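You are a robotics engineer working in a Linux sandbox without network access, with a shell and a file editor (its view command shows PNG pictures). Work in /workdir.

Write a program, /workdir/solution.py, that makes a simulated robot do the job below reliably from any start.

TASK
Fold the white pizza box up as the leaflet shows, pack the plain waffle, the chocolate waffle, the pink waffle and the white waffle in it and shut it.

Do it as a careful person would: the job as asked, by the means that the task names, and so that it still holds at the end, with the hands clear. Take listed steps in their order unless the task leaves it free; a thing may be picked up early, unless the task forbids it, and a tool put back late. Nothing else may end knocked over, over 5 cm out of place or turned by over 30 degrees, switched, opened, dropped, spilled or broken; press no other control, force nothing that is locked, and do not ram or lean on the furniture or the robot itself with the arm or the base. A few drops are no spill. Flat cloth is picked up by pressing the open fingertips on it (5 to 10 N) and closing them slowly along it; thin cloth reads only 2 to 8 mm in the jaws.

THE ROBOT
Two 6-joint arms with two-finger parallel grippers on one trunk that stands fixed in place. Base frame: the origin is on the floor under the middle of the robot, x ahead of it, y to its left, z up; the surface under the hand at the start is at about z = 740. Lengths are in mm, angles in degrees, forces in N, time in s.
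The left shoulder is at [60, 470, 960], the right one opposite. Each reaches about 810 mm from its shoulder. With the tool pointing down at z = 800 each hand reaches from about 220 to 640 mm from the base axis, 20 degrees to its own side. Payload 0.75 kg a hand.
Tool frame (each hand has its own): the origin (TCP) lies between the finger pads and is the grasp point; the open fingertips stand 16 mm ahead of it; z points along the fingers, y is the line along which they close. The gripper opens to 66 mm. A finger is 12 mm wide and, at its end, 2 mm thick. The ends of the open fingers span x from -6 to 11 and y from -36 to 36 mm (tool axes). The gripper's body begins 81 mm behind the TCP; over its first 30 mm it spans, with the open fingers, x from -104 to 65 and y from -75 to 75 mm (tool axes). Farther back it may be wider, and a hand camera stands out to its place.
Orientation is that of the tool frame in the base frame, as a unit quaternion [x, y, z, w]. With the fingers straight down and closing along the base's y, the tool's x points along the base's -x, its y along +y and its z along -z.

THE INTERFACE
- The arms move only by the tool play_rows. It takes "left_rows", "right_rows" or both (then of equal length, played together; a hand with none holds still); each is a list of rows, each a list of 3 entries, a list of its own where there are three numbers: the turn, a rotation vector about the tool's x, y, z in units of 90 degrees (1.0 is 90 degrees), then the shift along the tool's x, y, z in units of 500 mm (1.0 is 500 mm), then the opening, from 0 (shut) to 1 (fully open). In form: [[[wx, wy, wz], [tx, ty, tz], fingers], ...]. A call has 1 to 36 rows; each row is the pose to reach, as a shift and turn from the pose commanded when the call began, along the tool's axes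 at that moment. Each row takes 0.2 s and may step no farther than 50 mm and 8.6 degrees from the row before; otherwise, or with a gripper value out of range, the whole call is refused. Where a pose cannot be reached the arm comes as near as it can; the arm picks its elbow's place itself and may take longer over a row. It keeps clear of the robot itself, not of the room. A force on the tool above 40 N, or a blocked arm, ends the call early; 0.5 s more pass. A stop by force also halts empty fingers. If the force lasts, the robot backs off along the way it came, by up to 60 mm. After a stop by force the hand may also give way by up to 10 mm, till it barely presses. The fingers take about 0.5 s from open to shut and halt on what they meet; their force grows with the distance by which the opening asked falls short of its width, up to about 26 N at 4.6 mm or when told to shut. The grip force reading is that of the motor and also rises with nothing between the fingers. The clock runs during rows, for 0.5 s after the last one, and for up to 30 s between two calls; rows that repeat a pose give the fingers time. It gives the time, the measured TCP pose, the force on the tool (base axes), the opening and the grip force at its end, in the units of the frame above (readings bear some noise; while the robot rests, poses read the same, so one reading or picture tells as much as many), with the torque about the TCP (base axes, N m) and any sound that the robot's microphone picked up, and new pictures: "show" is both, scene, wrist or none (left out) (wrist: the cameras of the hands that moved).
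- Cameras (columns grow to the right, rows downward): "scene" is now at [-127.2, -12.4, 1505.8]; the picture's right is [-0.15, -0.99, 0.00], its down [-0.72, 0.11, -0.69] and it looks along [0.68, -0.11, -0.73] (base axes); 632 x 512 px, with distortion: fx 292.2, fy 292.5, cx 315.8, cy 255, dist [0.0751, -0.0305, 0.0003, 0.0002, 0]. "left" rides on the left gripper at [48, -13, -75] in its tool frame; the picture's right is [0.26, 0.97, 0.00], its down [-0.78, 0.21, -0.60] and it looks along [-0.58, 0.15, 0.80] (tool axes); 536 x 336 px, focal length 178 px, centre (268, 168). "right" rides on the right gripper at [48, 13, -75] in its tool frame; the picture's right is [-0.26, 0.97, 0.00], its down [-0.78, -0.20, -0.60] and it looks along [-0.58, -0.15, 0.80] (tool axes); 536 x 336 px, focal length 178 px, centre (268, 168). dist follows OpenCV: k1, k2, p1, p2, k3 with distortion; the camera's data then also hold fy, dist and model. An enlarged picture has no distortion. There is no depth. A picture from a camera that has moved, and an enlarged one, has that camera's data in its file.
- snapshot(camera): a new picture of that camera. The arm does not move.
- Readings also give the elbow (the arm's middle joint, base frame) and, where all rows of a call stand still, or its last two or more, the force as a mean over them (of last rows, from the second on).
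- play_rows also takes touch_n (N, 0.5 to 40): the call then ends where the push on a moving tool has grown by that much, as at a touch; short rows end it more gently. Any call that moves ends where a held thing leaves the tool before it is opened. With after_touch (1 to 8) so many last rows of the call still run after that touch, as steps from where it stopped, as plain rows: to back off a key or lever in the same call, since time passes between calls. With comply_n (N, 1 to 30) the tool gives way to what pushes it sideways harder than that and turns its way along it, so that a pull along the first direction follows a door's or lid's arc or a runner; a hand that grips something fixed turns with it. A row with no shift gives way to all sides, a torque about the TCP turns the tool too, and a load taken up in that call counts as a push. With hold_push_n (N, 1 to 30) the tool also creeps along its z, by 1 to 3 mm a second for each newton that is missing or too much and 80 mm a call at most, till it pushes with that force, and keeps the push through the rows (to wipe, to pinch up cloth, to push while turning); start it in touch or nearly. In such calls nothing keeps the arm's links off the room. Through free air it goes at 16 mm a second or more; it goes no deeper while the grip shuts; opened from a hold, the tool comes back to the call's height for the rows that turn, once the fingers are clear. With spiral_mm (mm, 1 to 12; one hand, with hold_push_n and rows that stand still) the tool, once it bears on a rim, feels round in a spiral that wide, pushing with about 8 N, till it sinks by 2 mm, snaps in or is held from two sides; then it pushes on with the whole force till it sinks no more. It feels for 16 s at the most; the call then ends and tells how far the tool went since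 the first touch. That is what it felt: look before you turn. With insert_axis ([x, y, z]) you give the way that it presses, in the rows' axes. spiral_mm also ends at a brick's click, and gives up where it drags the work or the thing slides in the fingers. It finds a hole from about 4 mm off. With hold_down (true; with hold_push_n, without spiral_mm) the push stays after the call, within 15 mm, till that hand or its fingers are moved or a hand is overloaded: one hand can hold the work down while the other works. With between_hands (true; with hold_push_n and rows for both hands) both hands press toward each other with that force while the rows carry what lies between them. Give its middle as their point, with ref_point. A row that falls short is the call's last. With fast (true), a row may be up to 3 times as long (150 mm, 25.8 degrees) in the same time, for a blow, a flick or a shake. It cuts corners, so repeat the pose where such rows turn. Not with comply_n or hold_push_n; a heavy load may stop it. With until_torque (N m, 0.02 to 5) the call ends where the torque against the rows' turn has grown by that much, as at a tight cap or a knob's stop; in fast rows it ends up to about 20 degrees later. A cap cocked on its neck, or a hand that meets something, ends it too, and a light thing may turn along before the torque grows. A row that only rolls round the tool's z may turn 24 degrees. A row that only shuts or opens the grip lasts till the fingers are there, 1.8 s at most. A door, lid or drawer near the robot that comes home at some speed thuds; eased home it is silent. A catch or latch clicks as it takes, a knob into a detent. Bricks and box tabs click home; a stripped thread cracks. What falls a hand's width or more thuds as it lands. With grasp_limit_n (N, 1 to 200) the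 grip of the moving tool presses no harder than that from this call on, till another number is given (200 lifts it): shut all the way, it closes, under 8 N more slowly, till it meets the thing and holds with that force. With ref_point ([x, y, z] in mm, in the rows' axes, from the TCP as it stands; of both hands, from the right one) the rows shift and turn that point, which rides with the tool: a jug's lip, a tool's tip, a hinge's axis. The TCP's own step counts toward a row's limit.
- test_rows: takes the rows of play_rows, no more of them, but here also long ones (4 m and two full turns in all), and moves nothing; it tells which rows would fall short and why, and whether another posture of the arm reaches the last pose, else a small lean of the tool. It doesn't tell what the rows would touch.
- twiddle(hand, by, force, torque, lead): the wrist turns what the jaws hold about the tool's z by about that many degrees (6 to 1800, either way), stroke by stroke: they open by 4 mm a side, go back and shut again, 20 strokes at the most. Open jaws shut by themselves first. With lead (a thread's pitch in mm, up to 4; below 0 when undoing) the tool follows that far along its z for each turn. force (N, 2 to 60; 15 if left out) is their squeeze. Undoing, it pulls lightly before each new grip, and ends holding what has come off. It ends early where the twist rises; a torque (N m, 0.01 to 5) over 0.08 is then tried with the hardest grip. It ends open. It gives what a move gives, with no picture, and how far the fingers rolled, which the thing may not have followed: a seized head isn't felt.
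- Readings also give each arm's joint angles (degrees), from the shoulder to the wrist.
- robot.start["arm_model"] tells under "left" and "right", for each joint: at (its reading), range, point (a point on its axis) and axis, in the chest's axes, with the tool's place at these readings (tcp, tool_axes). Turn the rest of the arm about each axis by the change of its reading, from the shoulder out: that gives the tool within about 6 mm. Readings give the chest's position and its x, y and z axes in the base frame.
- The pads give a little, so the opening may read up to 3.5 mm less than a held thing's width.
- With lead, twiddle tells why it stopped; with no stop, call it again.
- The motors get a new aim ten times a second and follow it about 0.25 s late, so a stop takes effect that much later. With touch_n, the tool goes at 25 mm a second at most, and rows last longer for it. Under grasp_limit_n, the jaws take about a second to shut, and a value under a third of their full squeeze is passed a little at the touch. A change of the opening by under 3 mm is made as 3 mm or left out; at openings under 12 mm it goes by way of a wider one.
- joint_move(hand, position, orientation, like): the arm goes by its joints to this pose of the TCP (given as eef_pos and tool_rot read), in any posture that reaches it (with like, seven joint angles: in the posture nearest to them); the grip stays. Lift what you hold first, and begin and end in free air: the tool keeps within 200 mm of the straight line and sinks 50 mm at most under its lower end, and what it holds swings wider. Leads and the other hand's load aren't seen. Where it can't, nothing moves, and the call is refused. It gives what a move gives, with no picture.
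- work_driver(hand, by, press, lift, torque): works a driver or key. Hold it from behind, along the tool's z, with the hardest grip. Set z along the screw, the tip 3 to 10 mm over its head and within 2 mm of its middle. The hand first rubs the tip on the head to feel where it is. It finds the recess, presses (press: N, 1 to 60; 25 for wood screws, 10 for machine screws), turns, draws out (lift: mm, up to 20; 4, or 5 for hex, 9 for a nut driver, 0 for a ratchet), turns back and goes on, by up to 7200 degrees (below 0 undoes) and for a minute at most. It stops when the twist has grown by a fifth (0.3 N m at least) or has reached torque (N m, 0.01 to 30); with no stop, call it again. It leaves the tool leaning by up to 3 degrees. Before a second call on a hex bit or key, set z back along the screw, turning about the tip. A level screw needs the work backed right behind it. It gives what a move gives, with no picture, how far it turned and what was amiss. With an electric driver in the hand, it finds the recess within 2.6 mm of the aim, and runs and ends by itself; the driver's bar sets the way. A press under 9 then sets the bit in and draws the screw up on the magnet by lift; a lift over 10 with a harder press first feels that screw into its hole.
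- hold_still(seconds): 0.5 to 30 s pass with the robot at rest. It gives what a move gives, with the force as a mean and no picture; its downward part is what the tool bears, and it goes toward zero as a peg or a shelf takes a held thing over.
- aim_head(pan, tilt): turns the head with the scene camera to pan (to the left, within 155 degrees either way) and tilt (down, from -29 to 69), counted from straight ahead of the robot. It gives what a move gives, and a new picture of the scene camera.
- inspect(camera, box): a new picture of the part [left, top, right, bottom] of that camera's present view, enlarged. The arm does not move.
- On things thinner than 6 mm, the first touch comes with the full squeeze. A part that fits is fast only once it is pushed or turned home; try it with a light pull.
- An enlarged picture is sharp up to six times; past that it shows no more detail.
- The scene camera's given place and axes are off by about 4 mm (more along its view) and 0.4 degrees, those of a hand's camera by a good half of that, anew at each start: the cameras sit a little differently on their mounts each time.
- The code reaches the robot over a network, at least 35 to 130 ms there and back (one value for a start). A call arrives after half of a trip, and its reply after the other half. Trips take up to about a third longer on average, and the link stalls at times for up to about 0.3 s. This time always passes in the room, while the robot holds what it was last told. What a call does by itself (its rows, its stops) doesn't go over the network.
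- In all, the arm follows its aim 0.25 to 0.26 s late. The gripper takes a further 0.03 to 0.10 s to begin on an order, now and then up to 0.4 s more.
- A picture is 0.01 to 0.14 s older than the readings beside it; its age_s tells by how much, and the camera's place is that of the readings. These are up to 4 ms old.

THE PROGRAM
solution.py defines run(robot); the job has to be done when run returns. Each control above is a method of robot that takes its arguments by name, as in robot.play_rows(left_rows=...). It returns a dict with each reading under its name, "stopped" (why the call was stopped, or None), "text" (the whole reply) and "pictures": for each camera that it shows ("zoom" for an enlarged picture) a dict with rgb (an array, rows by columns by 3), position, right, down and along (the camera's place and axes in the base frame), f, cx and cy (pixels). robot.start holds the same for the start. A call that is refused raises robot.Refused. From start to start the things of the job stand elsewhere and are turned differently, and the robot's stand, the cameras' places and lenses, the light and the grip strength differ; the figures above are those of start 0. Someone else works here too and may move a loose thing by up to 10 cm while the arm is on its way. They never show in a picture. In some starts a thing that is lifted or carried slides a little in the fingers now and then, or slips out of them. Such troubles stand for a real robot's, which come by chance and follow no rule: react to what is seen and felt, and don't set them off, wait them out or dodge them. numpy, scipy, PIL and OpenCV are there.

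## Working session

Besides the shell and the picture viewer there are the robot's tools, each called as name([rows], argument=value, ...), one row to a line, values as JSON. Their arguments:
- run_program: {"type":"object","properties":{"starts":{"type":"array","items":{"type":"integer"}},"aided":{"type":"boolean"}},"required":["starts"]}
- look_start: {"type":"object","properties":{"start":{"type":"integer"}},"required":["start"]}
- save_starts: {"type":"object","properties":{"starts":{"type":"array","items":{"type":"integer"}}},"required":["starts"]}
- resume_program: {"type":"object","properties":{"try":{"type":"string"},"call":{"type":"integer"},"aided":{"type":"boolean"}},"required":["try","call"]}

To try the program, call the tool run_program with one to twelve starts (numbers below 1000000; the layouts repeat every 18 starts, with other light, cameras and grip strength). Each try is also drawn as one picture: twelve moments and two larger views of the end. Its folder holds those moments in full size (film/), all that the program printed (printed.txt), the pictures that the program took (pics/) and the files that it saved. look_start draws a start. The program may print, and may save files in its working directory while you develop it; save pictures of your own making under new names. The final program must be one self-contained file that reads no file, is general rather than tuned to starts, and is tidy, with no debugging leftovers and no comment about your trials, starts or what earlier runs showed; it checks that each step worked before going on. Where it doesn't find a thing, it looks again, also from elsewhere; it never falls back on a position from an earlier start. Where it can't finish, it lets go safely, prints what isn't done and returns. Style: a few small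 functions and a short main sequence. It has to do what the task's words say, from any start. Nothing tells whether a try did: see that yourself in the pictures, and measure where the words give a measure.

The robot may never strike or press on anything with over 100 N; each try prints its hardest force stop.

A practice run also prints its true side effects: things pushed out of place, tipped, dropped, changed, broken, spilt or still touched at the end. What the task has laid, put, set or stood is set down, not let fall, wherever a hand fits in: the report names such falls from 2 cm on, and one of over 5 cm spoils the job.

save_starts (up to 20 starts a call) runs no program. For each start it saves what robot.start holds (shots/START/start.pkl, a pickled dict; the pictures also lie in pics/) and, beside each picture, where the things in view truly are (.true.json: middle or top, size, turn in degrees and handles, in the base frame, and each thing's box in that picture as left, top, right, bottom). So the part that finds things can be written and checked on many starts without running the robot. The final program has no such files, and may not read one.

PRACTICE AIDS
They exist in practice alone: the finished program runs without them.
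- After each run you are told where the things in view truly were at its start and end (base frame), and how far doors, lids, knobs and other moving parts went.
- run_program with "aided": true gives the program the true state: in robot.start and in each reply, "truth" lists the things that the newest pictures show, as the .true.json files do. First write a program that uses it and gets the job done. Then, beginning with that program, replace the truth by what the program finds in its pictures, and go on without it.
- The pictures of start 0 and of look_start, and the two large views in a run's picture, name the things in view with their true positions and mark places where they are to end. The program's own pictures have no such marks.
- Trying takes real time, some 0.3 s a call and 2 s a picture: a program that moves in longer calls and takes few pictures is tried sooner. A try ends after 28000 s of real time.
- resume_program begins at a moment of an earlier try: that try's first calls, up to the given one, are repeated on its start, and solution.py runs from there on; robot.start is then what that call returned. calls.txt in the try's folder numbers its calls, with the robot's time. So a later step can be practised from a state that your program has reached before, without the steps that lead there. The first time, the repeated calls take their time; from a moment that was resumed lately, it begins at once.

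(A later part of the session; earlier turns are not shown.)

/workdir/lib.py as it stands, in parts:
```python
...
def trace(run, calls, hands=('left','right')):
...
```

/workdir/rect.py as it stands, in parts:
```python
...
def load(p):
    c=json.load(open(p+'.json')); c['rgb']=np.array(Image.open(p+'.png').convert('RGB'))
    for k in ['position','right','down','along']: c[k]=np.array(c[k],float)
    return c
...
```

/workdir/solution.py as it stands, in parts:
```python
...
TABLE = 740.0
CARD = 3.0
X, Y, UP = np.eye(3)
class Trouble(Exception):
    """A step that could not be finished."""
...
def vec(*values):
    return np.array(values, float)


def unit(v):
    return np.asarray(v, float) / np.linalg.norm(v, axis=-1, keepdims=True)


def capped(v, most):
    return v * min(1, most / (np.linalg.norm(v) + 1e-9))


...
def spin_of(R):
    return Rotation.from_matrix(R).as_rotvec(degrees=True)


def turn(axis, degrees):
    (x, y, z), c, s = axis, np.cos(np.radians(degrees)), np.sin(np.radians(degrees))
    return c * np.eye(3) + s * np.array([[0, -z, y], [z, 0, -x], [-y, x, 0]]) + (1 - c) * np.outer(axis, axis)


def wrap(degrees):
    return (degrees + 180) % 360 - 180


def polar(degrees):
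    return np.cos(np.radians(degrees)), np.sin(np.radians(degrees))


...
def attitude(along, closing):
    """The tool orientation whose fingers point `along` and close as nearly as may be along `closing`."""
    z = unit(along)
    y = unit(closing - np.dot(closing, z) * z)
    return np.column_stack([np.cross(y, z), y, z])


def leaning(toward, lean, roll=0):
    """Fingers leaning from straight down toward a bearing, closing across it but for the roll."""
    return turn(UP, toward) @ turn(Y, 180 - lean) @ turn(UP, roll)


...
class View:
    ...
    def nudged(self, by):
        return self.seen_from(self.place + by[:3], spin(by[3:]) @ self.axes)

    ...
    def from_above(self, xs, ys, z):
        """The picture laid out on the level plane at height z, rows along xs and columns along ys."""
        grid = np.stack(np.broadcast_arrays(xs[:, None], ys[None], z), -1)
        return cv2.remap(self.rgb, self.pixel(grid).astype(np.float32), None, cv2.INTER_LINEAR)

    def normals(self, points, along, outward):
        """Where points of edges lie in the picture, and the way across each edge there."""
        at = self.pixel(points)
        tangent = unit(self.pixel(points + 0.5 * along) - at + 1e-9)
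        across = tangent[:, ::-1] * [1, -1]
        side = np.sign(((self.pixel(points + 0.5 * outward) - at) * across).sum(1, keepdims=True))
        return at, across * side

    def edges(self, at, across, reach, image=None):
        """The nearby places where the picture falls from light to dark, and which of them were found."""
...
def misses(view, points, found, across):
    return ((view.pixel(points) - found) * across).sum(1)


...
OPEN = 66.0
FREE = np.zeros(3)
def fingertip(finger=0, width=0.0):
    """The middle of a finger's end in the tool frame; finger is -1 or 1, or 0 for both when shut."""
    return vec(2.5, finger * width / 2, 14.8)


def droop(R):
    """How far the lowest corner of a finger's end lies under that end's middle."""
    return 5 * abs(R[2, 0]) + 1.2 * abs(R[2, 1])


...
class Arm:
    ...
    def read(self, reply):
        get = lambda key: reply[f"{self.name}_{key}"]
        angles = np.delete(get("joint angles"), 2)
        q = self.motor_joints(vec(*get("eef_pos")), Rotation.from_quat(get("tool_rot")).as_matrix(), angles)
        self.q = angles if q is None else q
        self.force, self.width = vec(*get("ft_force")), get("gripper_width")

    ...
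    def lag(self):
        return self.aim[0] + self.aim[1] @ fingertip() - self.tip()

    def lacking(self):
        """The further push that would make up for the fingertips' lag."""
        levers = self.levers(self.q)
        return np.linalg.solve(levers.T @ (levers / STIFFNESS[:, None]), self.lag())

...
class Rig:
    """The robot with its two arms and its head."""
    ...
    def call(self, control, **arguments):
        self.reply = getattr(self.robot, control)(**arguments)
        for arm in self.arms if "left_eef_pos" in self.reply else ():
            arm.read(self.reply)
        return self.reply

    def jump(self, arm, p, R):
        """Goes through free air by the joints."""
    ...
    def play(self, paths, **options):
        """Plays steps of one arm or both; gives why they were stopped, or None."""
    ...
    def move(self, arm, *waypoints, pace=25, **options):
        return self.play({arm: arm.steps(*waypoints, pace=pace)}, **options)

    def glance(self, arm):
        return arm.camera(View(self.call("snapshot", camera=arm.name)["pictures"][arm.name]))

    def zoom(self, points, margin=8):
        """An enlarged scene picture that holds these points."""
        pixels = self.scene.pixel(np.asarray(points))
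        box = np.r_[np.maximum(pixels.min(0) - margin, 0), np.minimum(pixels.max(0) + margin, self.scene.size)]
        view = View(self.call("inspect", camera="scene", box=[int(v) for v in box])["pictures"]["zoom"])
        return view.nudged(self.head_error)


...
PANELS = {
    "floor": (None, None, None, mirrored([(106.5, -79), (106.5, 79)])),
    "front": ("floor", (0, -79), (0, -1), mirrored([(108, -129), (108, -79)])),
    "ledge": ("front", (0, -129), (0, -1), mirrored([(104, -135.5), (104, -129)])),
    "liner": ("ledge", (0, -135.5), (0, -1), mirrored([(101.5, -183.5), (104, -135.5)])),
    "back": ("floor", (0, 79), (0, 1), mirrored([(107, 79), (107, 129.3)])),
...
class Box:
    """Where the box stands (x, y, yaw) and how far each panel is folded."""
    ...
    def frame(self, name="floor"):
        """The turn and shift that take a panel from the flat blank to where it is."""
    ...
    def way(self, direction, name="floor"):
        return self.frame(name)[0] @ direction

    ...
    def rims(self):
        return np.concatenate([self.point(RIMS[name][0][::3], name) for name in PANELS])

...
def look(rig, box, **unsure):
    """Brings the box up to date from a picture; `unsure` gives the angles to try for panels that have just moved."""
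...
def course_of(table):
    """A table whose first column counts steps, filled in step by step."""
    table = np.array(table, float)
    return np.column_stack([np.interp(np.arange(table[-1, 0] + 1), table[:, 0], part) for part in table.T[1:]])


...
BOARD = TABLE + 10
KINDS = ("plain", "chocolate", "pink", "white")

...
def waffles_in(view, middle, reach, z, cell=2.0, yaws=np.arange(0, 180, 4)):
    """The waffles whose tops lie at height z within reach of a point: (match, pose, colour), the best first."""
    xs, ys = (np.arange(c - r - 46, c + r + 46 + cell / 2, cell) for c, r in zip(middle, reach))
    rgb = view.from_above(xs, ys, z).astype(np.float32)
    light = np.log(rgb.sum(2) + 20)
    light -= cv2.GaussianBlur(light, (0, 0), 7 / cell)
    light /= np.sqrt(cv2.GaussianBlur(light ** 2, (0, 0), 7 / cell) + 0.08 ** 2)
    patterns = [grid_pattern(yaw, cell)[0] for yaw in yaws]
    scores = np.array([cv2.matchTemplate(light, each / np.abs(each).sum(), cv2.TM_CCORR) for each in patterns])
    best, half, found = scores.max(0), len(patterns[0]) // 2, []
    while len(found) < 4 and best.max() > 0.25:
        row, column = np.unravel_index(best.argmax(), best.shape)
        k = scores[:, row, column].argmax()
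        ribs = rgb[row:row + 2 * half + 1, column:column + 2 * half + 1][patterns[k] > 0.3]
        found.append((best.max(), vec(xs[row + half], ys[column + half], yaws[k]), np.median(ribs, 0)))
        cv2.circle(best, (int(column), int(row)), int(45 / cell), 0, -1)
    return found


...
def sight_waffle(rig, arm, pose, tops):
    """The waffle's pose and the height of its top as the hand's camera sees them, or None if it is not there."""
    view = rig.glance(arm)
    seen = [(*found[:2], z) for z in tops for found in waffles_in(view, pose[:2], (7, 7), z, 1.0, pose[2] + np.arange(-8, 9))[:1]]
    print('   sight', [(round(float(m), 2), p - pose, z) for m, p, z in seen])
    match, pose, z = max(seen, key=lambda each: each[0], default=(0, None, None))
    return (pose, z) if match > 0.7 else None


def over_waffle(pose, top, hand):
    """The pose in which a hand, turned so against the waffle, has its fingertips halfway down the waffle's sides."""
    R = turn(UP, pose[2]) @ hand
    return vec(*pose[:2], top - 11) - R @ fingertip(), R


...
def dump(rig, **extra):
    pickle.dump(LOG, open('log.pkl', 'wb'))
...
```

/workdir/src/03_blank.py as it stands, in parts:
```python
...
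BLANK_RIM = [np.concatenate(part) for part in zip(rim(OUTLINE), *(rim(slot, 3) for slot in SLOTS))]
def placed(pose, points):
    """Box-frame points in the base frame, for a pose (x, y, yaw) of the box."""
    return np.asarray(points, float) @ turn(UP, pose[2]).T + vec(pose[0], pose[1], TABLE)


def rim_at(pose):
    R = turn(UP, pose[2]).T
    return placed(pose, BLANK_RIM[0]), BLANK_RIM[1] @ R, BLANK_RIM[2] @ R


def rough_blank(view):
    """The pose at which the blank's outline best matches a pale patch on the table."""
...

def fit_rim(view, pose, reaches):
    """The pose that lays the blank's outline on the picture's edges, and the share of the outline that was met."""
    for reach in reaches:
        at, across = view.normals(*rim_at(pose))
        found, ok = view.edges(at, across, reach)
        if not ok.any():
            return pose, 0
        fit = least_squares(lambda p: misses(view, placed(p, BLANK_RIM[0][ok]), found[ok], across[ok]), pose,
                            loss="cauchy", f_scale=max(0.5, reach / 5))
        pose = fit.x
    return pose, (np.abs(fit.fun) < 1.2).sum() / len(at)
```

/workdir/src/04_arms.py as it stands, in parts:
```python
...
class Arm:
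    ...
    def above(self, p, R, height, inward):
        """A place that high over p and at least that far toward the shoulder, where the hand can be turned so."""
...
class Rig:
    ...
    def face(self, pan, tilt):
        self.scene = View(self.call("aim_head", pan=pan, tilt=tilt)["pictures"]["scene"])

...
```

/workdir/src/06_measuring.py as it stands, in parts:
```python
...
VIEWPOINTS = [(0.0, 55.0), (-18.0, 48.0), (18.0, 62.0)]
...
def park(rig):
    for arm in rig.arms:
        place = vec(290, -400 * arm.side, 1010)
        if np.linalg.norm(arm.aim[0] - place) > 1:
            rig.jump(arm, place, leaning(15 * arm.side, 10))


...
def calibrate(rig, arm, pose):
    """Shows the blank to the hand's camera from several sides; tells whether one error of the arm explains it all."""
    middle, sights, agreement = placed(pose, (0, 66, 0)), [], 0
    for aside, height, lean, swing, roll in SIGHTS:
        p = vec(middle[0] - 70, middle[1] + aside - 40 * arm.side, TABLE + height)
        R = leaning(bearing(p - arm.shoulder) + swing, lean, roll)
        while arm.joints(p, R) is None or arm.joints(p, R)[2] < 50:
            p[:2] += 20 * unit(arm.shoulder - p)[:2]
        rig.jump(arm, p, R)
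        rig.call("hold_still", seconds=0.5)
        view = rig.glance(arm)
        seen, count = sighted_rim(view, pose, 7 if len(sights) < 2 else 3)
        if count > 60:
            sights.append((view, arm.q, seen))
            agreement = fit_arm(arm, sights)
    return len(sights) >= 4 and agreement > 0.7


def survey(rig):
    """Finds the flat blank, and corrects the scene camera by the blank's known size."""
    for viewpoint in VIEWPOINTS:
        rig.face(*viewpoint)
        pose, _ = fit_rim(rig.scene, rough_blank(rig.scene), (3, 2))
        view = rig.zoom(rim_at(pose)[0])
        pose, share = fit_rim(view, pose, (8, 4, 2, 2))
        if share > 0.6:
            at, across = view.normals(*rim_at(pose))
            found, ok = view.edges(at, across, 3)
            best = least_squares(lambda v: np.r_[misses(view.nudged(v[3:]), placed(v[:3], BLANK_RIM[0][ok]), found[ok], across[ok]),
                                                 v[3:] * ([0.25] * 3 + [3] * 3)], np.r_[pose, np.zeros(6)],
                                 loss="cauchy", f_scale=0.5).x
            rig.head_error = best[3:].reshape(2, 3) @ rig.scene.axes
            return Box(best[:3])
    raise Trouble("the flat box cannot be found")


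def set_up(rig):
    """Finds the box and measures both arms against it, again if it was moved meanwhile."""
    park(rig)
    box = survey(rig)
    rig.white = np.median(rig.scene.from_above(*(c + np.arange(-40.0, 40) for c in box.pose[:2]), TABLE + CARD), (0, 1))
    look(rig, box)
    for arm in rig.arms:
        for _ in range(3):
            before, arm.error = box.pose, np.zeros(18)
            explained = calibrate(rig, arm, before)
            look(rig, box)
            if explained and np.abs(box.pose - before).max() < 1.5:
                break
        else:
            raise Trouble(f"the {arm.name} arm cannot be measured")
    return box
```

```bash
cd /workdir/src && python3 - <<'E'
c=open('06_measuring.py').read()
i=c.index('def survey'); j=c.index('def set_up')
c=c[:i]+'''def fit_head(view, pose):
    """The blank's pose and the camera's nudge that best explain a picture, and the share of the outline that agrees."""
    best = np.r_[pose, np.zeros(6)]
    for reach in (5, 3, 2):
        at, across = view.nudged(best[3:]).normals(*rim_at(best[:3]))
        found, ok = view.edges(at, across, reach)
        fit = least_squares(lambda v: np.r_[misses(view.nudged(v[3:]), placed(v[:3], BLANK_RIM[0][ok]), found[ok], across[ok]),
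                                            v[3:] * ([0.25] * 3 + [3] * 3)], best, loss="cauchy", f_scale=reach / 5)
        best = fit.x
    return best[:3], best[3:], (np.abs(fit.fun[:-6]) < 1.2).sum() / len(at)


def survey(rig):
    """Finds the flat blank, and corrects the scene camera by the blank's known size."""
    for viewpoint in VIEWPOINTS:
        rig.face(*viewpoint)
        pose = fit_rim(rig.scene, rough_blank(rig.scene), (3, 2))
        view = rig.zoom(rim_at(pose)[0])
        pose, nudge, share = fit_head(view, fit_rim(view, pose, (8, 4, 2)))
        if share > 0.6:
            rig.head_error = nudge.reshape(2, 3) @ rig.scene.axes
            return Box(pose)
    raise Trouble("the flat box cannot be found")


'''+c[j:]
open('06_measuring.py','w').write(c)
s=open('03_blank.py').read()
i=s.index('def fit_rim')
s=s[:i]+'''def fit_rim(view, pose, reaches):
    """The pose that lays the blank's outline on the picture's edges."""
    for reach in reaches:
        at, across = view.normals(*rim_at(pose))
        found, ok = view.edges(at, across, reach)
        if ok.any():
            pose = least_squares(lambda p: misses(view, placed(p, BLANK_RIM[0][ok]), found[ok], across[ok]), pose,
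                                 loss="cauchy", f_scale=max(0.5, reach / 5)).x
    return pose
'''
open('03_blank.py','w').write(s)
E
cat > 07_planning.py <<'E'


# ---------------------------------------------------------------- choosing how a hand comes at its work

HAND = np.array([(0, 0, -55, 28), (0, 52, -97, 24), (0, -52, -97, 24), (0, 0, -105, 38), (-72, 0, -100, 34),
                 (46, 0, -92, 22), (-30, 0, -140, 40), (0, 0, -150, 40), (0, 0, -200, 42)], float)
PLATFORM = vec(180, 833)    # the front and the top of the robot's own body
SLANTS = [vec(x, y, 1) for x, y in product(np.tan(np.radians(np.arange(-44, 45, 11))), repeat=2) if np.hypot(x, y) < 1.1]


def bulk(arm, p, R, q):
    """The hand and the forearm as balls (x, y, z, radius)."""
    upper = turn(UP, arm.side * q[0]) @ turn(Y, q[1])
    elbow, wrist = arm.shoulder + upper @ vec(60, 0, 300), p - 200 * R[:, 2]
    forearm = [(*(wrist + t * (elbow - wrist)), 40) for t in (0.2, 0.4, 0.6)]
    return np.vstack([np.column_stack([p + HAND[:, :3] @ R.T, HAND[:, 3]]), forearm])


def bulk_along(arm, poses):
    return np.vstack([bulk(arm, p, R, arm.joints(p, R)) for p, R, *_ in poses])


def gap(balls, others):
    return (np.linalg.norm(balls[:, None, :3] - others[:, :3], axis=2) - balls[:, 3:] - others[:, 3]).min()


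def awkwardness(arm, poses, card=None, other=None, room=18):
    """How hard the poses are on the arm, and how near they bring it to the robot, the table, the card and the other arm."""
    joints = [arm.joints(p, R) for p, R, *_ in poses]
    if any(q is None for q in joints):
        return np.inf
    low, high = np.min(joints, 0), np.abs(joints).max(0)
    balls = np.vstack([bulk(arm, p, R, q) for (p, R, *_), q in zip(poses, joints)])
    beyond, height = np.maximum(balls[:, [0, 2]] - PLATFORM, 0), balls[:, 2] - balls[:, 3] - TABLE
    wanting = [3 * (22 - low[4]), 62 - low[2], high[5] - 130, high[3] - 90, high[4] - 105,
               6 * (room - (np.linalg.norm(beyond, axis=1) - balls[:, 3]).min()), 4 * (15 - height.min())]
    if card is not None:
        offsets = (balls[:, None, :3] - card) ** 2
        astray = offsets[..., :2].sum(2).min(1) > 60 ** 2    # beside the box other things may lie
        wanting += [3 * (8 - (np.sqrt(offsets.sum(2).min(1)) - balls[:, 3]).min()), 3 * (40 - height[astray].min(initial=40))]
    if other is not None:
        wanting.append(2 * (35 - gap(balls, other)))
    return np.maximum(wanting, 0).sum()


def cheapest(options):
    """Of options (cost, ...), the one that costs least."""
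    return min(options, key=lambda option: option[0])


def feasible(option):
    if option[0] > 200:
        raise Trouble("there is no way for the hand to get there")
    return option[1:]


def easiest(choices, cost):
    return feasible(cheapest((cost(*choice), *choice) for choice in choices))


def tip_at(point, R):
    """The pose with the shut fingertips at a point, or as low as they come over the card there."""
    return vec(*point[:2], max(point[2], TABLE + CARD + droop(R))) - R @ fingertip(), R


def approach(arm, box, points, behind=None, other=None, room=18):
    """The cost and the poses of the shut hand along points, leaning by the vectors `behind` (degrees) if it can."""
    card, each = box.rims(), np.arange(len(points))
    keys = np.unique(np.linspace(0, each[-1], 4).round().astype(int))

    def cost(k, slant, closing):
        upright = 0.25 * np.degrees(np.arccos(unit(slant)[2]))
        back = 0 if behind is None else sum(max(0, np.linalg.norm(b) - np.degrees(np.arctan(slant @ unit(b))))
                                           for b in behind[k] if b.any())
        return upright + back + awkwardness(arm, [tip_at(points[k], attitude(-slant, closing))], card, other, room)

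    def course(closing):
        chosen = np.array([min(SLANTS, key=lambda slant: cost(k, slant, closing)) for k in keys])
        slants = np.column_stack([np.interp(each, keys, part) for part in chosen.T])
        return (max(cost(k, slants[k], closing) for k in each),
                [tip_at(point, attitude(-slant, closing)) for point, slant in zip(points, slants)])
    return cheapest(course(box.way(d)) for d in (X, -X, Y, -Y))


def pin(arm, box, spots, other):
    """The cost and the pose of pressing shut fingertips on one of these spots of the box, out of the other arm's way."""
    options = [approach(arm, box, [box.point(spot)], other=other, room=40) for spot in spots]
    return cheapest((cost + 3 * k, poses[0]) for k, (cost, poses) in enumerate(options))
E
cat > 08_moves.py <<'E'


# ---------------------------------------------------------------- basic moves

def come_down(rig, arm, p, R, width, height=65):
    """Brings the hand from its own side over a pose and lowers it there, the last millimetres slowly."""
    rig.jump(arm, arm.above(p, R, height + 55, 60), R)
    rig.move(arm, (arm.above(p, R, height, 0), R, width), (), (p + 8 * UP,), pace=14)
    rig.move(arm, (p + UP,), (p,), pace=3)


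def rise(rig, arm, height=65):
    p, R, *_ = arm.aim
    rig.move(arm, (None, None, None, FREE), (p + 5 * UP,), (arm.above(p, R, height, 0),),
             (arm.above(p, R, height + 40, 50),), pace=20)


def press(rig, arm, force):
    """Pushes down with about this force; the joints' friction adds a few newtons to the reading."""
    push = max(0.5 * force, -arm.aim[3][2])
    for _ in range(3):
        rig.move(arm, (None, None, None, -push * UP), (), pace=2)
        missing = force + 4 - arm.force[2]
        if abs(missing) < 3:
            break
        push = np.clip(push + 0.8 * missing, 0.2 * force, 1.4 * force)


def carry(rig, paths, most=6):
    """Leads the hands through steps against a springy load, pushing harder where they lag."""
    extra = dict.fromkeys(paths, FREE)
    still = {arm: [arm.aim] for arm in rig.arms if arm not in paths}
    for first in range(1, max(map(len, paths.values())) + 3, 3):
        part = {arm: [path[min(k, len(path) - 1)] for k in range(first, first + 3)] for arm, path in paths.items()}
        part = {arm: [(p, R, width, push + extra[arm]) for p, R, width, push in part[arm]] for arm in paths}
        try:
            rig.play({arm: arm.steps(*part[arm], pace=12) for arm in paths})
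        except Slip:
            rig.play(still | {arm: arm.steps(part[arm][-1], pace=12) for arm in paths})
        for arm in paths:
            extra[arm] = capped(extra[arm] + 0.6 * arm.lacking(), most)


def let_go(rig):
    """Takes the hands off the work, back along their fingers, and parks them."""
    for arm in sorted(rig.arms, key=lambda arm: -arm.width):
        p, R = arm.pose()
        if p[2] < TABLE + 200:
            with suppress(Trouble):
                rig.move(arm, (p, R, None, FREE))
                rig.grip(arm, min(arm.width + 14, OPEN) if arm.width > 1 else 0)
            with suppress(Trouble):
                rig.move(arm, (p - 30 * R[:, 2], R), pace=10)
            with suppress(Trouble):
                rise(rig, arm)
    with suppress(Trouble):
        park(rig)


def achieve(rig, box, goal, done, act, guesses=(), tries=4):
    """Acts and looks until the goal is seen to be met; `act` is told how often it has been tried."""
    for tried in range(tries):
        if done():
            return
        try:
            act(tried)
        except Trouble:
            let_go(rig)
        look(rig, box, guesses)
    if not done():
        raise Trouble(f"could not {goal}")


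def tow(rig, box, goal):
    """Takes a standing wall between the fingers and draws the box over the table by it."""
    change = vec(*(goal - box.pose)[:2], wrap(goal[2] - box.pose[2]))
    count = int(max(np.abs(change * (1, 1, 2.5)).max() / 10, 1)) + 1
    stages = [Box(box.pose + change * t, **box.folds) for t in np.linspace(0, 1, count)]
    walls = [name for name in ("left side", "right side", "front") if box.folds[name] > 66]

    def poses(name, along, aside, finger, stages):
        for stage in stages:
            crease, out, up = stage.crease(name, along)
            yield crease + 36 * up - 3 * (name == "front") * out, turn(out, aside) @ attitude(-up, finger * out)

    def cost(arm, name, along, aside, finger):
        return (awkwardness(arm, list(poses(name, along, aside, finger, stages[::5] + stages[-1:])))
                + 0.3 * abs(aside) + 0.2 * abs(along) + 3 * min(box.folds[name] - 85, 0))
    arm, *stance = easiest(product(rig.arms, walls, (0, 30, -30), range(-40, 41, 10), (-1, 1)), cost)
    path = list(poses(*stance, stages))
    come_down(rig, arm, path[0][0] + 6 * box.crease(stance[0])[1], path[0][1], 56)
    rig.move(arm, (*path[0], 0), (), (), (), grasp_limit_n=200)
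    if not 0.8 < arm.width < 12:
        raise Trouble("the wall is not between the fingers")
    try:
        rig.move(arm, *path, (), pace=10)
    finally:
        p, R = arm.pose()
        box.pose = stages[np.argmin([np.linalg.norm(p - at) + np.linalg.norm(spin_of(R.T @ S)) for at, S in path])].pose
    rig.grip(arm, 44)
    rise(rig, arm)


def bring(rig, box, goal):
    there = lambda: np.abs(goal - box.pose)[:2].max() < 11 and abs(wrap(goal[2] - box.pose[2])) < 4
    achieve(rig, box, "move the box", there, lambda _: tow(rig, box, goal))
E
cat > 09_folding.py <<'E'


# ---------------------------------------------------------------- folding a panel

# A panel's length; where along its crease it may be pinched, and where pushed; the angles that it is carried through
# and the fingertip's distance from the crease at each; how stiff it is; how long it is held; the least it must keep.
Fold = namedtuple("Fold", "length grips places angles radii strength dwell enough")
FOLDS = {
    "side": Fold(50.5, (0, 30, -30, 55, -55), (45, -45), (5, 48, 90, 150), (53, 46, 43, 38), 1, 10, 77),
    "ear": Fold(None, (), (0,), (-38, 90, 155), (49, 45, 44), 0.4, 0.5, 75),
    "liner": Fold(48, (0,), (), (), (), None, None, None),
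    "wing": Fold(42, (0, 15, -15), (0, 20, -20), (5, 48, 90, 170), (44.5, 37.5, 35, 32), 1, 2, 86),
    "flap": Fold(41, (0, 15, -15), (0, 20, -20), (5, 48, 90, 122), (43.5, 36.5, 34, 31), 1, 2, 56),
}
FLOOR_SPOTS = [(0, 30, 0), (0, -30, 0), (0, 62, 0), (0, -62, 0), (40, 50, 0), (-40, 50, 0), (40, -50, 0), (-40, -50, 0)]
LID_SPOTS = [(0, 200, 0), (0, 170, 0), (30, 200, 0), (-30, 200, 0)]
LEVELS = (-3.2, -2.4, -4)    # tilts of the pinching hand, so that its outer finger is just clear of the table


def fold_of(name):
    return FOLDS[name.split()[-1]]


def pinching(box, name, along, lean, finger, tilt, inset, width, clear=0):
    """The pose of a hand whose inner fingertip stands just inside a panel's crease."""
    crease, out, _ = box.crease(name, along)
    R = turn(np.cross(out, UP), tilt) @ turn(out, lean) @ attitude(-UP, finger * out)
    return crease - inset * out + (CARD / 2 + clear + droop(R)) * UP - R @ fingertip(-finger, width), R


def plan_pinch(rig, box, name):
    fold, card = fold_of(name), box.rims()

    def cost(arm, along, lean, finger):
        poses = [pinching(box, name, along, lean, finger, tilt, 5, min(fold.length + 16, OPEN)) for tilt in (-3, 15, 30, 38, 46)]
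        return abs(lean) + 3 * fold.grips.index(along) + awkwardness(arm, poses, card)
    return cheapest((cost(*choice), *choice) for choice in product(rig.arms, fold.grips, range(-30, 31, 5), (-1, 1)))


def pinch_up(rig, box, name, level):
    """One fingertip pins a flat panel's crease, the other meets the panel's edge and takes it up."""
    arm, *stance = feasible(plan_pinch(rig, box, name))
    hand, length = lambda *how: pinching(box, name, *stance, *how), fold_of(name).length
    wide = min(length + 16, OPEN)
    come_down(rig, arm, *hand(level, 8, wide), wide)
    press(rig, arm, 10)
    rig.move(arm, *[(*hand(level, 8, width), width) for width in np.linspace(wide, length + 4, 4)[1:].repeat(2)], (),
             grasp_limit_n=200)
    inset = 8 + arm.lag() @ box.crease(name)[1]
    rig.move(arm, hand(level, inset, length + 4))
    press(rig, arm, 24)
    rig.move(arm, hand(level + 1.5, inset, length + 4), (*hand(level + 2.5, inset, length + 2), length), (),
             (*hand(level + 4, inset - 1, length), length - 4), ())
    rig.move(arm, *[(*hand(tilt, inset - 2, length - 1), length - 7) for tilt in np.arange(6.8, 47, 4.9)], pace=45)
    width = arm.width
    rig.move(arm, (*hand(46, inset - 2, width, 1), None, FREE), hand(46, inset - 2, width, 4), (),
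             (*hand(46, inset + 1, wide, 8), wide), hand(0, 5, wide, 12), pace=12)
    rise(rig, arm)


def lift(rig, box, name):
    """Breaks a flat panel's crease, so that a finger gets under it."""
    achieve(rig, box, f"get the {name} off the table", lambda: box.folds[name] > 12,
            lambda tried: pinch_up(rig, box, name, LEVELS[tried % 3]), [{name: angle} for angle in range(0, 40, 4)], 9)


def plan_sweep(rig, box, name):
    """The cost of sweeping a panel round, the arm for it with its steps, and the other hand's pose."""
    fold, on_lid = fold_of(name), PANELS[name][0] == "lid"
    box = Box(box.pose, **box.folds | {"back": 0, "lid": 0})
    first = max(fold.angles[0], box.folds[name] - 38)
    course = np.linspace(first, fold.angles[-1], int((fold.angles[-1] - first) / 8) + 2)
    reach = np.interp(course, fold.angles, fold.radii)

    def option(arm, along):
        crease, out, up = box.crease(name, along)
        spokes = [c * out + s * up for c, s in zip(*polar(course))]
        fronts = [c * up - s * out for c, s in zip(*polar(course))]
        points = [crease + r * spoke - 3.5 * front for r, spoke, front in zip(reach, spokes, fronts)]
        level = lambda v: unit(v * (1, 1, 0) + 1e-3 * out)
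        behind = [[10 * level(-front), level(spoke) * np.interp(angle, (30, 90), (25, 0)) * ("ear" in name)]
                  for angle, spoke, front in zip(course, spokes, fronts)]
        cost, poses = approach(arm, box, points, behind)
        if cost > 200:
            return (cost,)
        more, pinning = pin(rig.other(arm), box, LID_SPOTS if on_lid else FLOOR_SPOTS, bulk_along(arm, poses))
        pushes = [front * fold.strength * (1.3 * max(angle, 0) + 29) / r for front, angle, r in zip(fronts, course, reach)]
        return cost + more + 3 * fold.places.index(along), arm, [(*pose, 0, push) for pose, push in zip(poses, pushes)], pinning
    return cheapest(option(*choice) for choice in product(rig.arms, fold.places))


def sweep(rig, box, name):
    """One hand pins the box, the other comes from behind a panel and carries it well past its place."""
    arm, path, pinning = feasible(plan_sweep(rig, box, name))
    other, height = rig.other(arm), 65 + 1.5 * max(box.folds["back"], 0)
    come_down(rig, other, *pinning, 0, height)
    press(rig, other, 20)
    come_down(rig, arm, *path[0][:2], 0)
    carry(rig, {arm: path})
    rig.call("hold_still", seconds=fold_of(name).dwell)
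    rig.move(arm, *[(p, R, 0, FREE) for p, R, *_ in path[-2:len(path) // 3:-2]], pace=12)
    rise(rig, arm)
    rise(rig, other, height)


def fold_in(rig, box, name):
    achieve(rig, box, f"fold the {name}", lambda: box.folds[name] > fold_of(name).enough,
            lambda _: sweep(rig, box, name), [{name: angle} for angle in range(-20 * ("ear" in name), 120, 4)])


# ---------------------------------------------------------------- the front wall

# steps; front, ledge, liner; the fingertip's place on the liner; lean of the hand; opening; outer finger's gap; push
ROLL = course_of([(0, -9, 2, 20, 52, 40, 0, 0, 0), (2, -7, 2, 20, 42, 40, 0, 0, 0), (6, 10, 5, 26, 40, 40, 0, 0, 0.7),
                  (12, 40, 10, 38, 38, 35, 0, 0, 1.5), (17, 65, 13, 46, 37, 30, 0, 30, 2.5),
                  (22, 80, 17, 58, 36, 25, 66, 20, 3.5), (27, 86, 22, 75, 36, 18, 66, 8, 4.5), (33, 88, 40, 90, 37, 8, 66, 1, 7),
                  (39, 89, 70, 90, 38, 0, 66, 0, 4), (42, 90, 84, 90, 39, 0, 66, 0, 0)])
LOCKED = {"front": 90, "ledge": 80, "liner": 100}
LOOSE = [{"front": front, "ledge": share * front / 2, "liner": 20 + share * front}
         for front in range(0, 81, 8) for share in (0, 0.5, 1)]


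def roll_over(rig, box):
    """One finger carries the liner up and over, the other comes down outside the front wall; gives the arm, pinching."""
    def steps(aside, finger):
        for front, ledge, liner, reach, lean, widest, gap, push in ROLL:
            stage = Box(box.pose, front=front, ledge=ledge, liner=liner)
            tip, inward = stage.point((0, -135.5 - reach, -1), "liner"), box.way(Y)
            R = turn(inward, aside) @ turn(box.way(X), lean) @ attitude(-UP, finger * inward)
            width = np.clip(((tip - box.point((0, -80.5, 0))) @ inward + gap) / polar(lean)[0], 0, widest)
            tip[2] = max(tip[2], TABLE + CARD + droop(R))
            yield tip - R @ fingertip(finger, width), R, width, push * stage.way(UP, "liner")
    arm, *stance = easiest(product(rig.arms, range(-30, 31, 10), (-1, 1)),
                           lambda arm, *c: abs(c[0]) + awkwardness(arm, list(steps(*c))[::3]))
    path, other = list(steps(*stance)), rig.other(arm)
    pinning, = feasible(pin(other, box, [(0, 20, 0), (0, 40, 0), (0, 60, 0)], bulk_along(arm, path[:-6])))
    come_down(rig, other, *pinning, 0)
    press(rig, other, 20)
    come_down(rig, arm, *path[0][:2], 0)
    carry(rig, {arm: path}, 8)
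    rig.move(arm, (None, None, None, FREE))
    rig.grip(arm, 0)
    if not 5 < arm.width < 12:
        raise Trouble("the front wall has not rolled over")
    rise(rig, other)
    return arm


def click_tabs(rig, box, arm):
    """The other hand presses on the pinched wall, and the pinch is eased until the tabs find their slots."""
    other, rolled, before = rig.other(arm), Box(box.pose, **box.folds | LOCKED), rig.clicks
    (p, R), = feasible(pin(other, rolled, [(85, -75, 56.5), (-85, -75, 56.5)], bulk_along(arm, [arm.aim])))
    rig.jump(other, other.above(*other.aim[:2], 30, 80), other.aim[1])
    come_down(rig, other, p, R, 0, 50)
    for force in (8, 16, 24):
        rig.move(other, (p - force / 10 * UP, None, None, -force * UP), (), pace=2)
    for width in (11, 0, 11, 0, 12, 0, 11, 0, 13, 0, 11):
        if rig.clicks < before + 2:
            rig.grip(arm, width)
    rig.move(other, (p, None, None, FREE), pace=2)
    rise(rig, other)
    rig.grip(arm, 30)
    rise(rig, arm)


def lock_front(rig, box):
    lift(rig, box, "liner")
    achieve(rig, box, "lock the front wall", lambda: rig.clicks > 0 and box.folds["front"] > 80,
            lambda _: click_tabs(rig, box, roll_over(rig, box)), [LOCKED] + LOOSE)
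E
cat > 10_lid.py <<'E'


# ---------------------------------------------------------------- raising and shutting the lid

# steps; back wall, lid; the fingertip's distance from the lid's crease
RAISE = course_of([(0, 14, 8, 118), (2, 25, 14, 118), (6, 42, 24, 118), (9, 60, 24, 90), (13, 88, 20, 70)])
LOWER = course_of([(0, 14, 0, 118), (3, 32, 0, 118), (6, 44, 24, 118), (9, 58, 26, 85), (12, 72, 28, 60), (15, 89, 35, 62),
                   (20, 90, 65, 62)])
# steps; lid, flap; the lean of the hand; its opening
TUCK = course_of([(0, 64, 45, 35, 38), (3, 66, 76, 35, 38), (9, 69, 108, 35, 38), (12, 73, 114, 35, 37), (18, 79, 110, 35, 36),
                  (21, 80, 70, 22, 44), (24, 85, 42, 14, 49), (27, 92, 22, 10, 52)])
AJAR = [{"back": back, "lid": lid} for back in range(0, 91, 6) for lid in range(0, 96, 8) if lid < back + 16]


def hands_at(rig, box):
    """The arm on the side of the front wall, and the arm behind the lid."""
    return rig.arms if box.way(Y)[1] < 0 else rig.arms[::-1]


def from_behind(arm, box, course):
    """The poses in which shut fingertips push the back wall and the lid through a course."""
    def poses(aside, roll):
        for back, lid, reach in course:
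            c, s = polar(max(back + lid, 60))
            point = Box(box.pose, back=back, lid=lid).point((0, 277.2, -1.5), "lid") - (147.9 - reach) * box.way(vec(0, c, s))
            yield tip_at(point, turn(box.way(Y), aside) @ leaning(box.pose[2] - 90, 46, roll))
    return list(poses(*easiest(product(range(-30, 31, 10), (-90, 90)),
                               lambda *c: abs(c[0]) / 2 + awkwardness(arm, list(poses(*c))[::2]))))


def swing_up(rig, box):
    """One hand tips the tray by its front wall, so that the other gets under the lid and swings it up."""
    holder, arm = hands_at(rig, box)
    grip = lambda aside, finger: (box.point((0, -76, 40)), turn(box.way(Y), aside) @ attitude(-UP, finger * box.way(Y)))
    p, R = grip(*easiest(product(range(-30, 31, 10), (-1, 1)), lambda *c: abs(c[0]) + awkwardness(holder, [grip(*c)])))
    path = from_behind(arm, box, RAISE)
    come_down(rig, holder, p, R, 40)
    rig.grip(holder, 0)
    if not 5 < holder.width < 12:
        raise Trouble("the front wall is not between the fingers")
    come_down(rig, arm, path[0][0] + 80 * box.way(Y), path[0][1], 0)
    edge, tilt = box.point((0, -80.5, 0)), turn(box.way(X), 17)
    rig.move(holder, (edge + tilt @ (p - edge) + 2 * UP, tilt @ R), (), pace=3)
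    rig.move(arm, path[0], (), pace=12)
    rig.move(holder, (p, R, None, -4 * UP), (), pace=3)
    rig.move(arm, *path, pace=14)
    rig.move(arm, *path[:5:-1], (path[3][0] + 80 * box.way(Y),), pace=20)
    rise(rig, arm)
    rig.move(holder, (None, None, None, FREE))
    rig.grip(holder, 30)
    rise(rig, holder)


def raise_lid(rig, box):
    achieve(rig, box, "raise the back wall", lambda: box.folds["back"] > 22, lambda _: swing_up(rig, box), AJAR)


def tuck_lid(rig, box):
    """One hand lowers the lid and then backs the box, while the other tucks the flap in behind the front wall."""
    front, rear = hands_at(rig, box)

    def tucking(aside, finger):
        for lid, flap, lean, width in TUCK:
            stage = Box(box.pose, back=88, lid=lid, flap=flap)
            R = turn(box.way(Y), aside) @ turn(box.way(X), lean) @ attitude(-UP, -finger * box.way(Y))
            push = stage.way(UP, "flap") * 0.13 * max(flap - 60, 0) * (lean == 35)
            yield stage.point((0, 302.2, -0.5), "flap") - R @ fingertip(finger, width), R, width, push
    stance = easiest(product(range(-30, 31, 10), (-1, 1)), lambda *c: abs(c[0]) + awkwardness(front, list(tucking(*c))[::3]))
    tuck = list(tucking(*stance))
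    lower = from_behind(rear, box, LOWER[int(np.clip((box.folds["back"] - 18) / 6, 0, 2)):])
    come_down(rig, front, *tip_at(box.point((0, -76.5, 54.5)), tuck[0][1]), 0)
    press(rig, front, 5)
    come_down(rig, rear, lower[0][0] + 50 * box.way(Y), lower[0][1], 0, 80)
    rig.move(rear, lower[0], pace=14)
    carry(rig, {rear: [(*pose, 0, FREE) for pose in lower]}, 4)
    rig.move(front, (None, None, None, FREE), (front.aim[0] + box.way(vec(0, -40, 25)),),
             (tuck[0][0] + box.way(vec(0, -30, 15)), None, tuck[0][2]), tuck[0], pace=15)
    carry(rig, {front: tuck[:4]})
    stop, R = tip_at(box.point((0, 83, 38)), lower[-1][1])
    rig.move(rear, (tip_at(box.point((0, 45, 95)), R)[0], None, None, FREE), (stop + box.way(vec(0, 20, 35)),),
             (stop + 14 * box.way(Y),), (stop,), (), pace=10)
    carry(rig, {front: tuck[3:], rear: [(stop, R, 0, -box.way(Y) * (push @ box.way(Y))) for *_, push in tuck[3:]]})
    rig.move(rear, (stop + 25 * box.way(Y), None, None, FREE))
    rise(rig, rear)
    rise(rig, front)


def shut(rig, box):
    achieve(rig, box, "shut the lid", lambda: box.folds["back"] > 80 and box.folds["back"] + box.folds["lid"] > 175,
            lambda _: tuck_lid(rig, box), AJAR + [{"back": 88, "lid": 92, "flap": 88}])
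E
cat > 11_waffles.py <<'E'


# ---------------------------------------------------------------- finding and packing the waffles

WAFFLE = vec(76, 52, 21)
BOARD = TABLE + 10
KINDS = ("plain", "chocolate", "pink", "white")
BERTHS = [(44, 38), (-44, 38), (44, -26), (-44, -26)]


def grid_pattern(yaw, cell):
    """A waffle's top from above: its ribs count for it and its pockets against it."""
    span = np.arange(-46, 46 + cell / 2, cell)
    u, v, _ = np.moveaxis(np.stack(np.broadcast_arrays(span[:, None], span, 0), -1) @ turn(UP, yaw), -1, 0)
    top = (np.abs(u) < 37) & (np.abs(v) < 25)
    pattern = -np.clip(3 * np.minimum(np.cos(2 * np.pi * u / 14.3), np.cos(2 * np.pi * v / 15.8)) + 0.8, -1, 1)
    return ((pattern - pattern[top].mean()) * top).astype(np.float32)


def kind_of(colour):
    red, green, blue = colour
    if red < 0.4:
        return "chocolate"
    return "plain" if blue < 0.6 * green else "pink" if green < 0.8 * red else "white"


def waffles_in(view, middle, reach, z, cell=2.0, yaws=np.arange(0, 180, 4)):
    """The waffles whose tops lie at height z within reach of a point: (match, pose, colour), the best first."""
    xs, ys = (np.arange(c - r - 46, c + r + 46 + cell / 2, cell) for c, r in zip(middle, reach))
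    rgb = view.from_above(xs, ys, z).astype(np.float32)
    light = np.log(rgb.sum(2) + 20)
    light -= cv2.GaussianBlur(light, (0, 0), 7 / cell)
    light /= np.sqrt(cv2.GaussianBlur(light ** 2, (0, 0), 7 / cell) + 0.08 ** 2)
    patterns = [grid_pattern(yaw, cell) for yaw in yaws]
    scores = np.array([cv2.matchTemplate(light, each / np.abs(each).sum(), cv2.TM_CCORR) for each in patterns])
    best, half, found = scores.max(0), len(patterns[0]) // 2, []
    while len(found) < len(KINDS) and best.max() > 0.25:
        row, column = np.unravel_index(best.argmax(), best.shape)
        k = scores[:, row, column].argmax()
        ribs = rgb[row:row + 2 * half + 1, column:column + 2 * half + 1][patterns[k] > 0.3]
        found.append((best.max(), vec(xs[row + half], ys[column + half], yaws[k]), np.median(ribs, 0)))
        cv2.circle(best, (int(column), int(row)), int(45 / cell), 0, -1)
    return found


def find_waffles(rig):
    """The poses of the waffles, in the order of the task."""
    park(rig)
    for viewpoint in [None] + VIEWPOINTS[::-1]:
        if viewpoint:
            rig.face(*viewpoint)
        view = rig.zoom([(x, y, BOARD) for x in (220, 820) for y in (-430, 30)], 0)
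        found = [each for each in waffles_in(view, (520, -200), (300, 230), BOARD + 17) if each[0] > 0.55]
        if len(found) == len(KINDS):
            break
    return [pose for _, pose, _ in sorted(found, key=lambda each: KINDS.index(kind_of(each[2] / rig.white)))]


def sight_waffle(rig, arm, pose, tops, least):
    """The waffle's pose and the height of its top as the hand's camera sees them, or None if it is not there."""
    view = rig.glance(arm)
    seen = [(*found[:2], z) for z in tops for found in waffles_in(view, pose[:2], (7, 7), z, 1.0, pose[2] + np.arange(-8, 9))[:1]]
    match, pose, z = max(seen, key=lambda each: each[0], default=(0, None, None))
    return (pose, z) if match > least else None


def over_waffle(pose, top, hand):
    """The pose in which a hand, turned so against the waffle, has its fingertips halfway down the waffle's sides."""
    R = turn(UP, pose[2]) @ hand
    return vec(*pose[:2], top - 11) - R @ fingertip(), R


def plan_packing(arm, box, pose, berth):
    """How the hand is to be turned against the waffle, and the pose and the top that the waffle is to get."""
    card, goal = box.rims(), box.point((*berth, CARD + WAFFLE[2] + 1.5))

    def cost(hand, flip):
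        pick, put = over_waffle(pose, BOARD + WAFFLE[2], hand), over_waffle(vec(*goal[:2], box.pose[2] + flip), goal[2], hand)
        outward = max(0, -put[1][:, 2] @ box.way(Y) * np.sign(berth[1]))
        return (awkwardness(arm, [pick, (pick[0] + 35 * UP, pick[1])]) + awkwardness(arm, [put], card) + 200 * abs(hand[1, 2])
                + 50 * abs(hand[0, 2]) + 300 * outward + 10 * (pick[1][1, 0] > 0))
    hands = [turn(X, tilt) @ turn(Y, lean) @ attitude(-UP, finger * Y)
             for tilt, lean, finger in product(range(-16, 17, 4), range(-20, 21, 10), (-1, 1))]
    hand, flip = easiest(product(hands, (0, 180)), cost)
    return hand, vec(*goal[:2], box.pose[2] + flip), goal[2]


def pack_one(rig, box, pose, berth):
    """Carries a waffle to a berth in the box, with a grip too light to dent it."""
    arm = rig.right
    hand, goal, top = plan_packing(arm, box, pose, berth)
    p, R = over_waffle(pose, BOARD + WAFFLE[2], hand)
    rig.jump(arm, arm.above(p, R, 90, 0), R)
    rig.move(arm, (None, None, OPEN), (p + 35 * UP,), (), (), pace=10)
    seen = sight_waffle(rig, arm, pose, (BOARD + WAFFLE[2], TABLE + WAFFLE[2]), 0.7)
    if seen is None:
        raise Trouble("the waffle is not where it was seen")
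    p, R = over_waffle(*seen, hand)
    rig.move(arm, (p + 22 * UP, R), (p + 3 * UP,), pace=6)
    rig.move(arm, (p,), (), pace=2)
    rig.grip(arm, 0, 3.5)
    rig.call("hold_still", seconds=1)
    if not 42 < arm.width < 58:
        raise Trouble("the waffle is not between the fingers")
    put, level = over_waffle(goal, top, hand)
    rig.move(arm, (p + 6 * UP,), (arm.above(p, R, put[2] + 62 - p[2], 0),), (put + 62 * UP, level), (), pace=15)
    seen = sight_waffle(rig, arm, goal, [top + 62], 0.45)
    if seen is not None:
        put[:2] -= (seen[0] - goal)[:2]
    rig.move(arm, (put + 62 * UP,), (put + 4 * UP,), pace=8)
    rig.move(arm, (put,), (), pace=2)
    rig.grip(arm, 58)
    rig.move(arm, (put + 15 * UP,), pace=5)
    rise(rig, arm)


def pack(rig, box):
    waffles = []

    def where(pose):
        return (box.frame()[0].T @ vec(*(pose - box.pose)[:2], 0))[:2]

    def outside():
        return [pose for pose in waffles if (np.abs(where(pose)) > (85, 60)).any()]

    def packed():
        waffles[:] = find_waffles(rig)
        return len(waffles) == len(KINDS) and not outside()

    def next_one(_):
        berth = max(BERTHS, key=lambda berth: min([60] + [np.linalg.norm(where(pose) - berth) + 10 for pose in waffles]))
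        for pose in outside()[:1]:
            pack_one(rig, box, pose, berth)
    achieve(rig, box, "pack all the waffles", packed, next_one, tries=10)
E
cat > 12_main.py <<'E'


# ---------------------------------------------------------------- the job

NEAR, FAR = 435, 385    # how far ahead the box stands for work on its near and on its far half
PACKING = vec(370, -62, 0)


def lid_is_left(box):
    return box.way(Y)[1] > 0


def station(box, name, clear):
    """Where the arms can best work on a panel, with all the card to the left of y = clear."""
    far = name == "flap" or name.startswith("right" if lid_is_left(box) else "left")
    if not lid_is_left(box):
        return vec(FAR if far else NEAR, max(120, clear + 318), 180)
    if box.folds["front"] > 80:
        return vec(FAR if far else NEAR, max(PACKING[1], clear + 95), 0)
    return vec(FAR - 30 if far else NEAR - 30, max(20, clear + 197), 0)


def fold_tray(rig, box, clear):
    """The sides, the four ears and the front wall."""
    first, second = sorted(("left", "right"), key=lambda hand: plan_pinch(rig, box, f"{hand} side")[0]
                           + plan_sweep(rig, box, f"{hand} side")[0])
    lift(rig, box, f"{first} side")
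    fold_in(rig, box, f"{first} side")
    bring(rig, box, station(box, second, clear))
    lift(rig, box, f"{second} side")
    fold_in(rig, box, f"{second} side")
    for hand in second, first:
        bring(rig, box, station(box, hand, clear))
        fold_in(rig, box, f"{hand} front ear")
        fold_in(rig, box, f"{hand} back ear")
    bring(rig, box, station(box, "front", clear) - 15 * X)
    lock_front(rig, box)


def fold_lid(rig, box, clear):
    """The back wall with the lid, then the wings and the flap, whose creases are broken while the lid still lies flat."""
    far, near = ("right wing", "left wing") if lid_is_left(box) else ("left wing", "right wing")
    for name in far, "flap", near:
        bring(rig, box, station(box, name, clear))
        lift(rig, box, name)
    raise_lid(rig, box)
    for name in near, far, "flap":
        bring(rig, box, station(box, name, clear))
        fold_in(rig, box, name)


def turn_to_waffles(rig, box, clear):
    """Stands the box beside the waffles with its lid away from them."""
    if not lid_is_left(box):
        for goal in vec(345, 110, 270), vec(345, 70, 0):
            bring(rig, box, goal)
    bring(rig, box, vec(PACKING[0], max(PACKING[1], clear + 95), 0))


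def run(robot):
    rig, undone = Rig(robot), ["folding the tray", "folding the lid", "packing the waffles", "shutting the box"]
    try:
        box = set_up(rig)
        clear = max([pose[1] + 68 for pose in find_waffles(rig) if pose[0] < 570], default=-np.inf)
        fold_tray(rig, box, clear)
        undone.pop(0)
        fold_lid(rig, box, clear)
        undone.pop(0)
        turn_to_waffles(rig, box, clear)
        pack(rig, box)
        undone.pop(0)
        shut(rig, box)
    except Trouble as trouble:
        let_go(rig)
        print(f"Stopped: {trouble}. Not done: {', '.join(undone)}.")
E
cat > ../dev/wrap.py <<'E'


# ======== DEBUG WRAPPER
import pickle, sys, traceback, time
np.set_printoptions(precision=1, suppress=True, linewidth=220)
TR = open('trace.txt', 'w'); D = dict(calls=0, t=0, depth=0, stage=0, reply={}, skip=None, known={}); NUM = []
def say(*a, out=False):
    print(*a, file=TR, flush=True)
    if out: print(*a)
NAMES = {'front wall': 'front', 'wall top': 'ledge', 'inner wall': 'liner', 'back wall': 'back', 'right lid wing': 'right wing', 'left lid wing': 'left wing', 'lid flap': 'flap'}
def short(k): return ''.join(w[0] for w in k.split()) if ' ' in k else k
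def folded(folds, least=1.5): return ' '.join(f"{short(k)}={v:.0f}" for k, v in folds.items() if abs(v) > least)
def true_state(r):
    T = {t['name'].replace('white pizza box', '').strip(): t for t in r.get('truth', []) if 'pizza' in t['name']}
    return T.get(''), {NAMES.get(k, k): t['now'] for k, t in T.items() if 'now' in t}
_call = Rig.call
def _logged(self, control, **a):
    f = sys._getframe(1); who = []
    while f and len(who) < 2:
        if f.f_code.co_name not in ('play', 'move', 'jump', 'grip', 'zoom', 'glance', '<lambda>', 'w', 'face', '_logged'): who.append(f.f_code.co_name)
        f = f.f_back
    try: r = _call(self, control, **a)
    except Trouble as e:
        say('   REFUSED', control, who, e); raise
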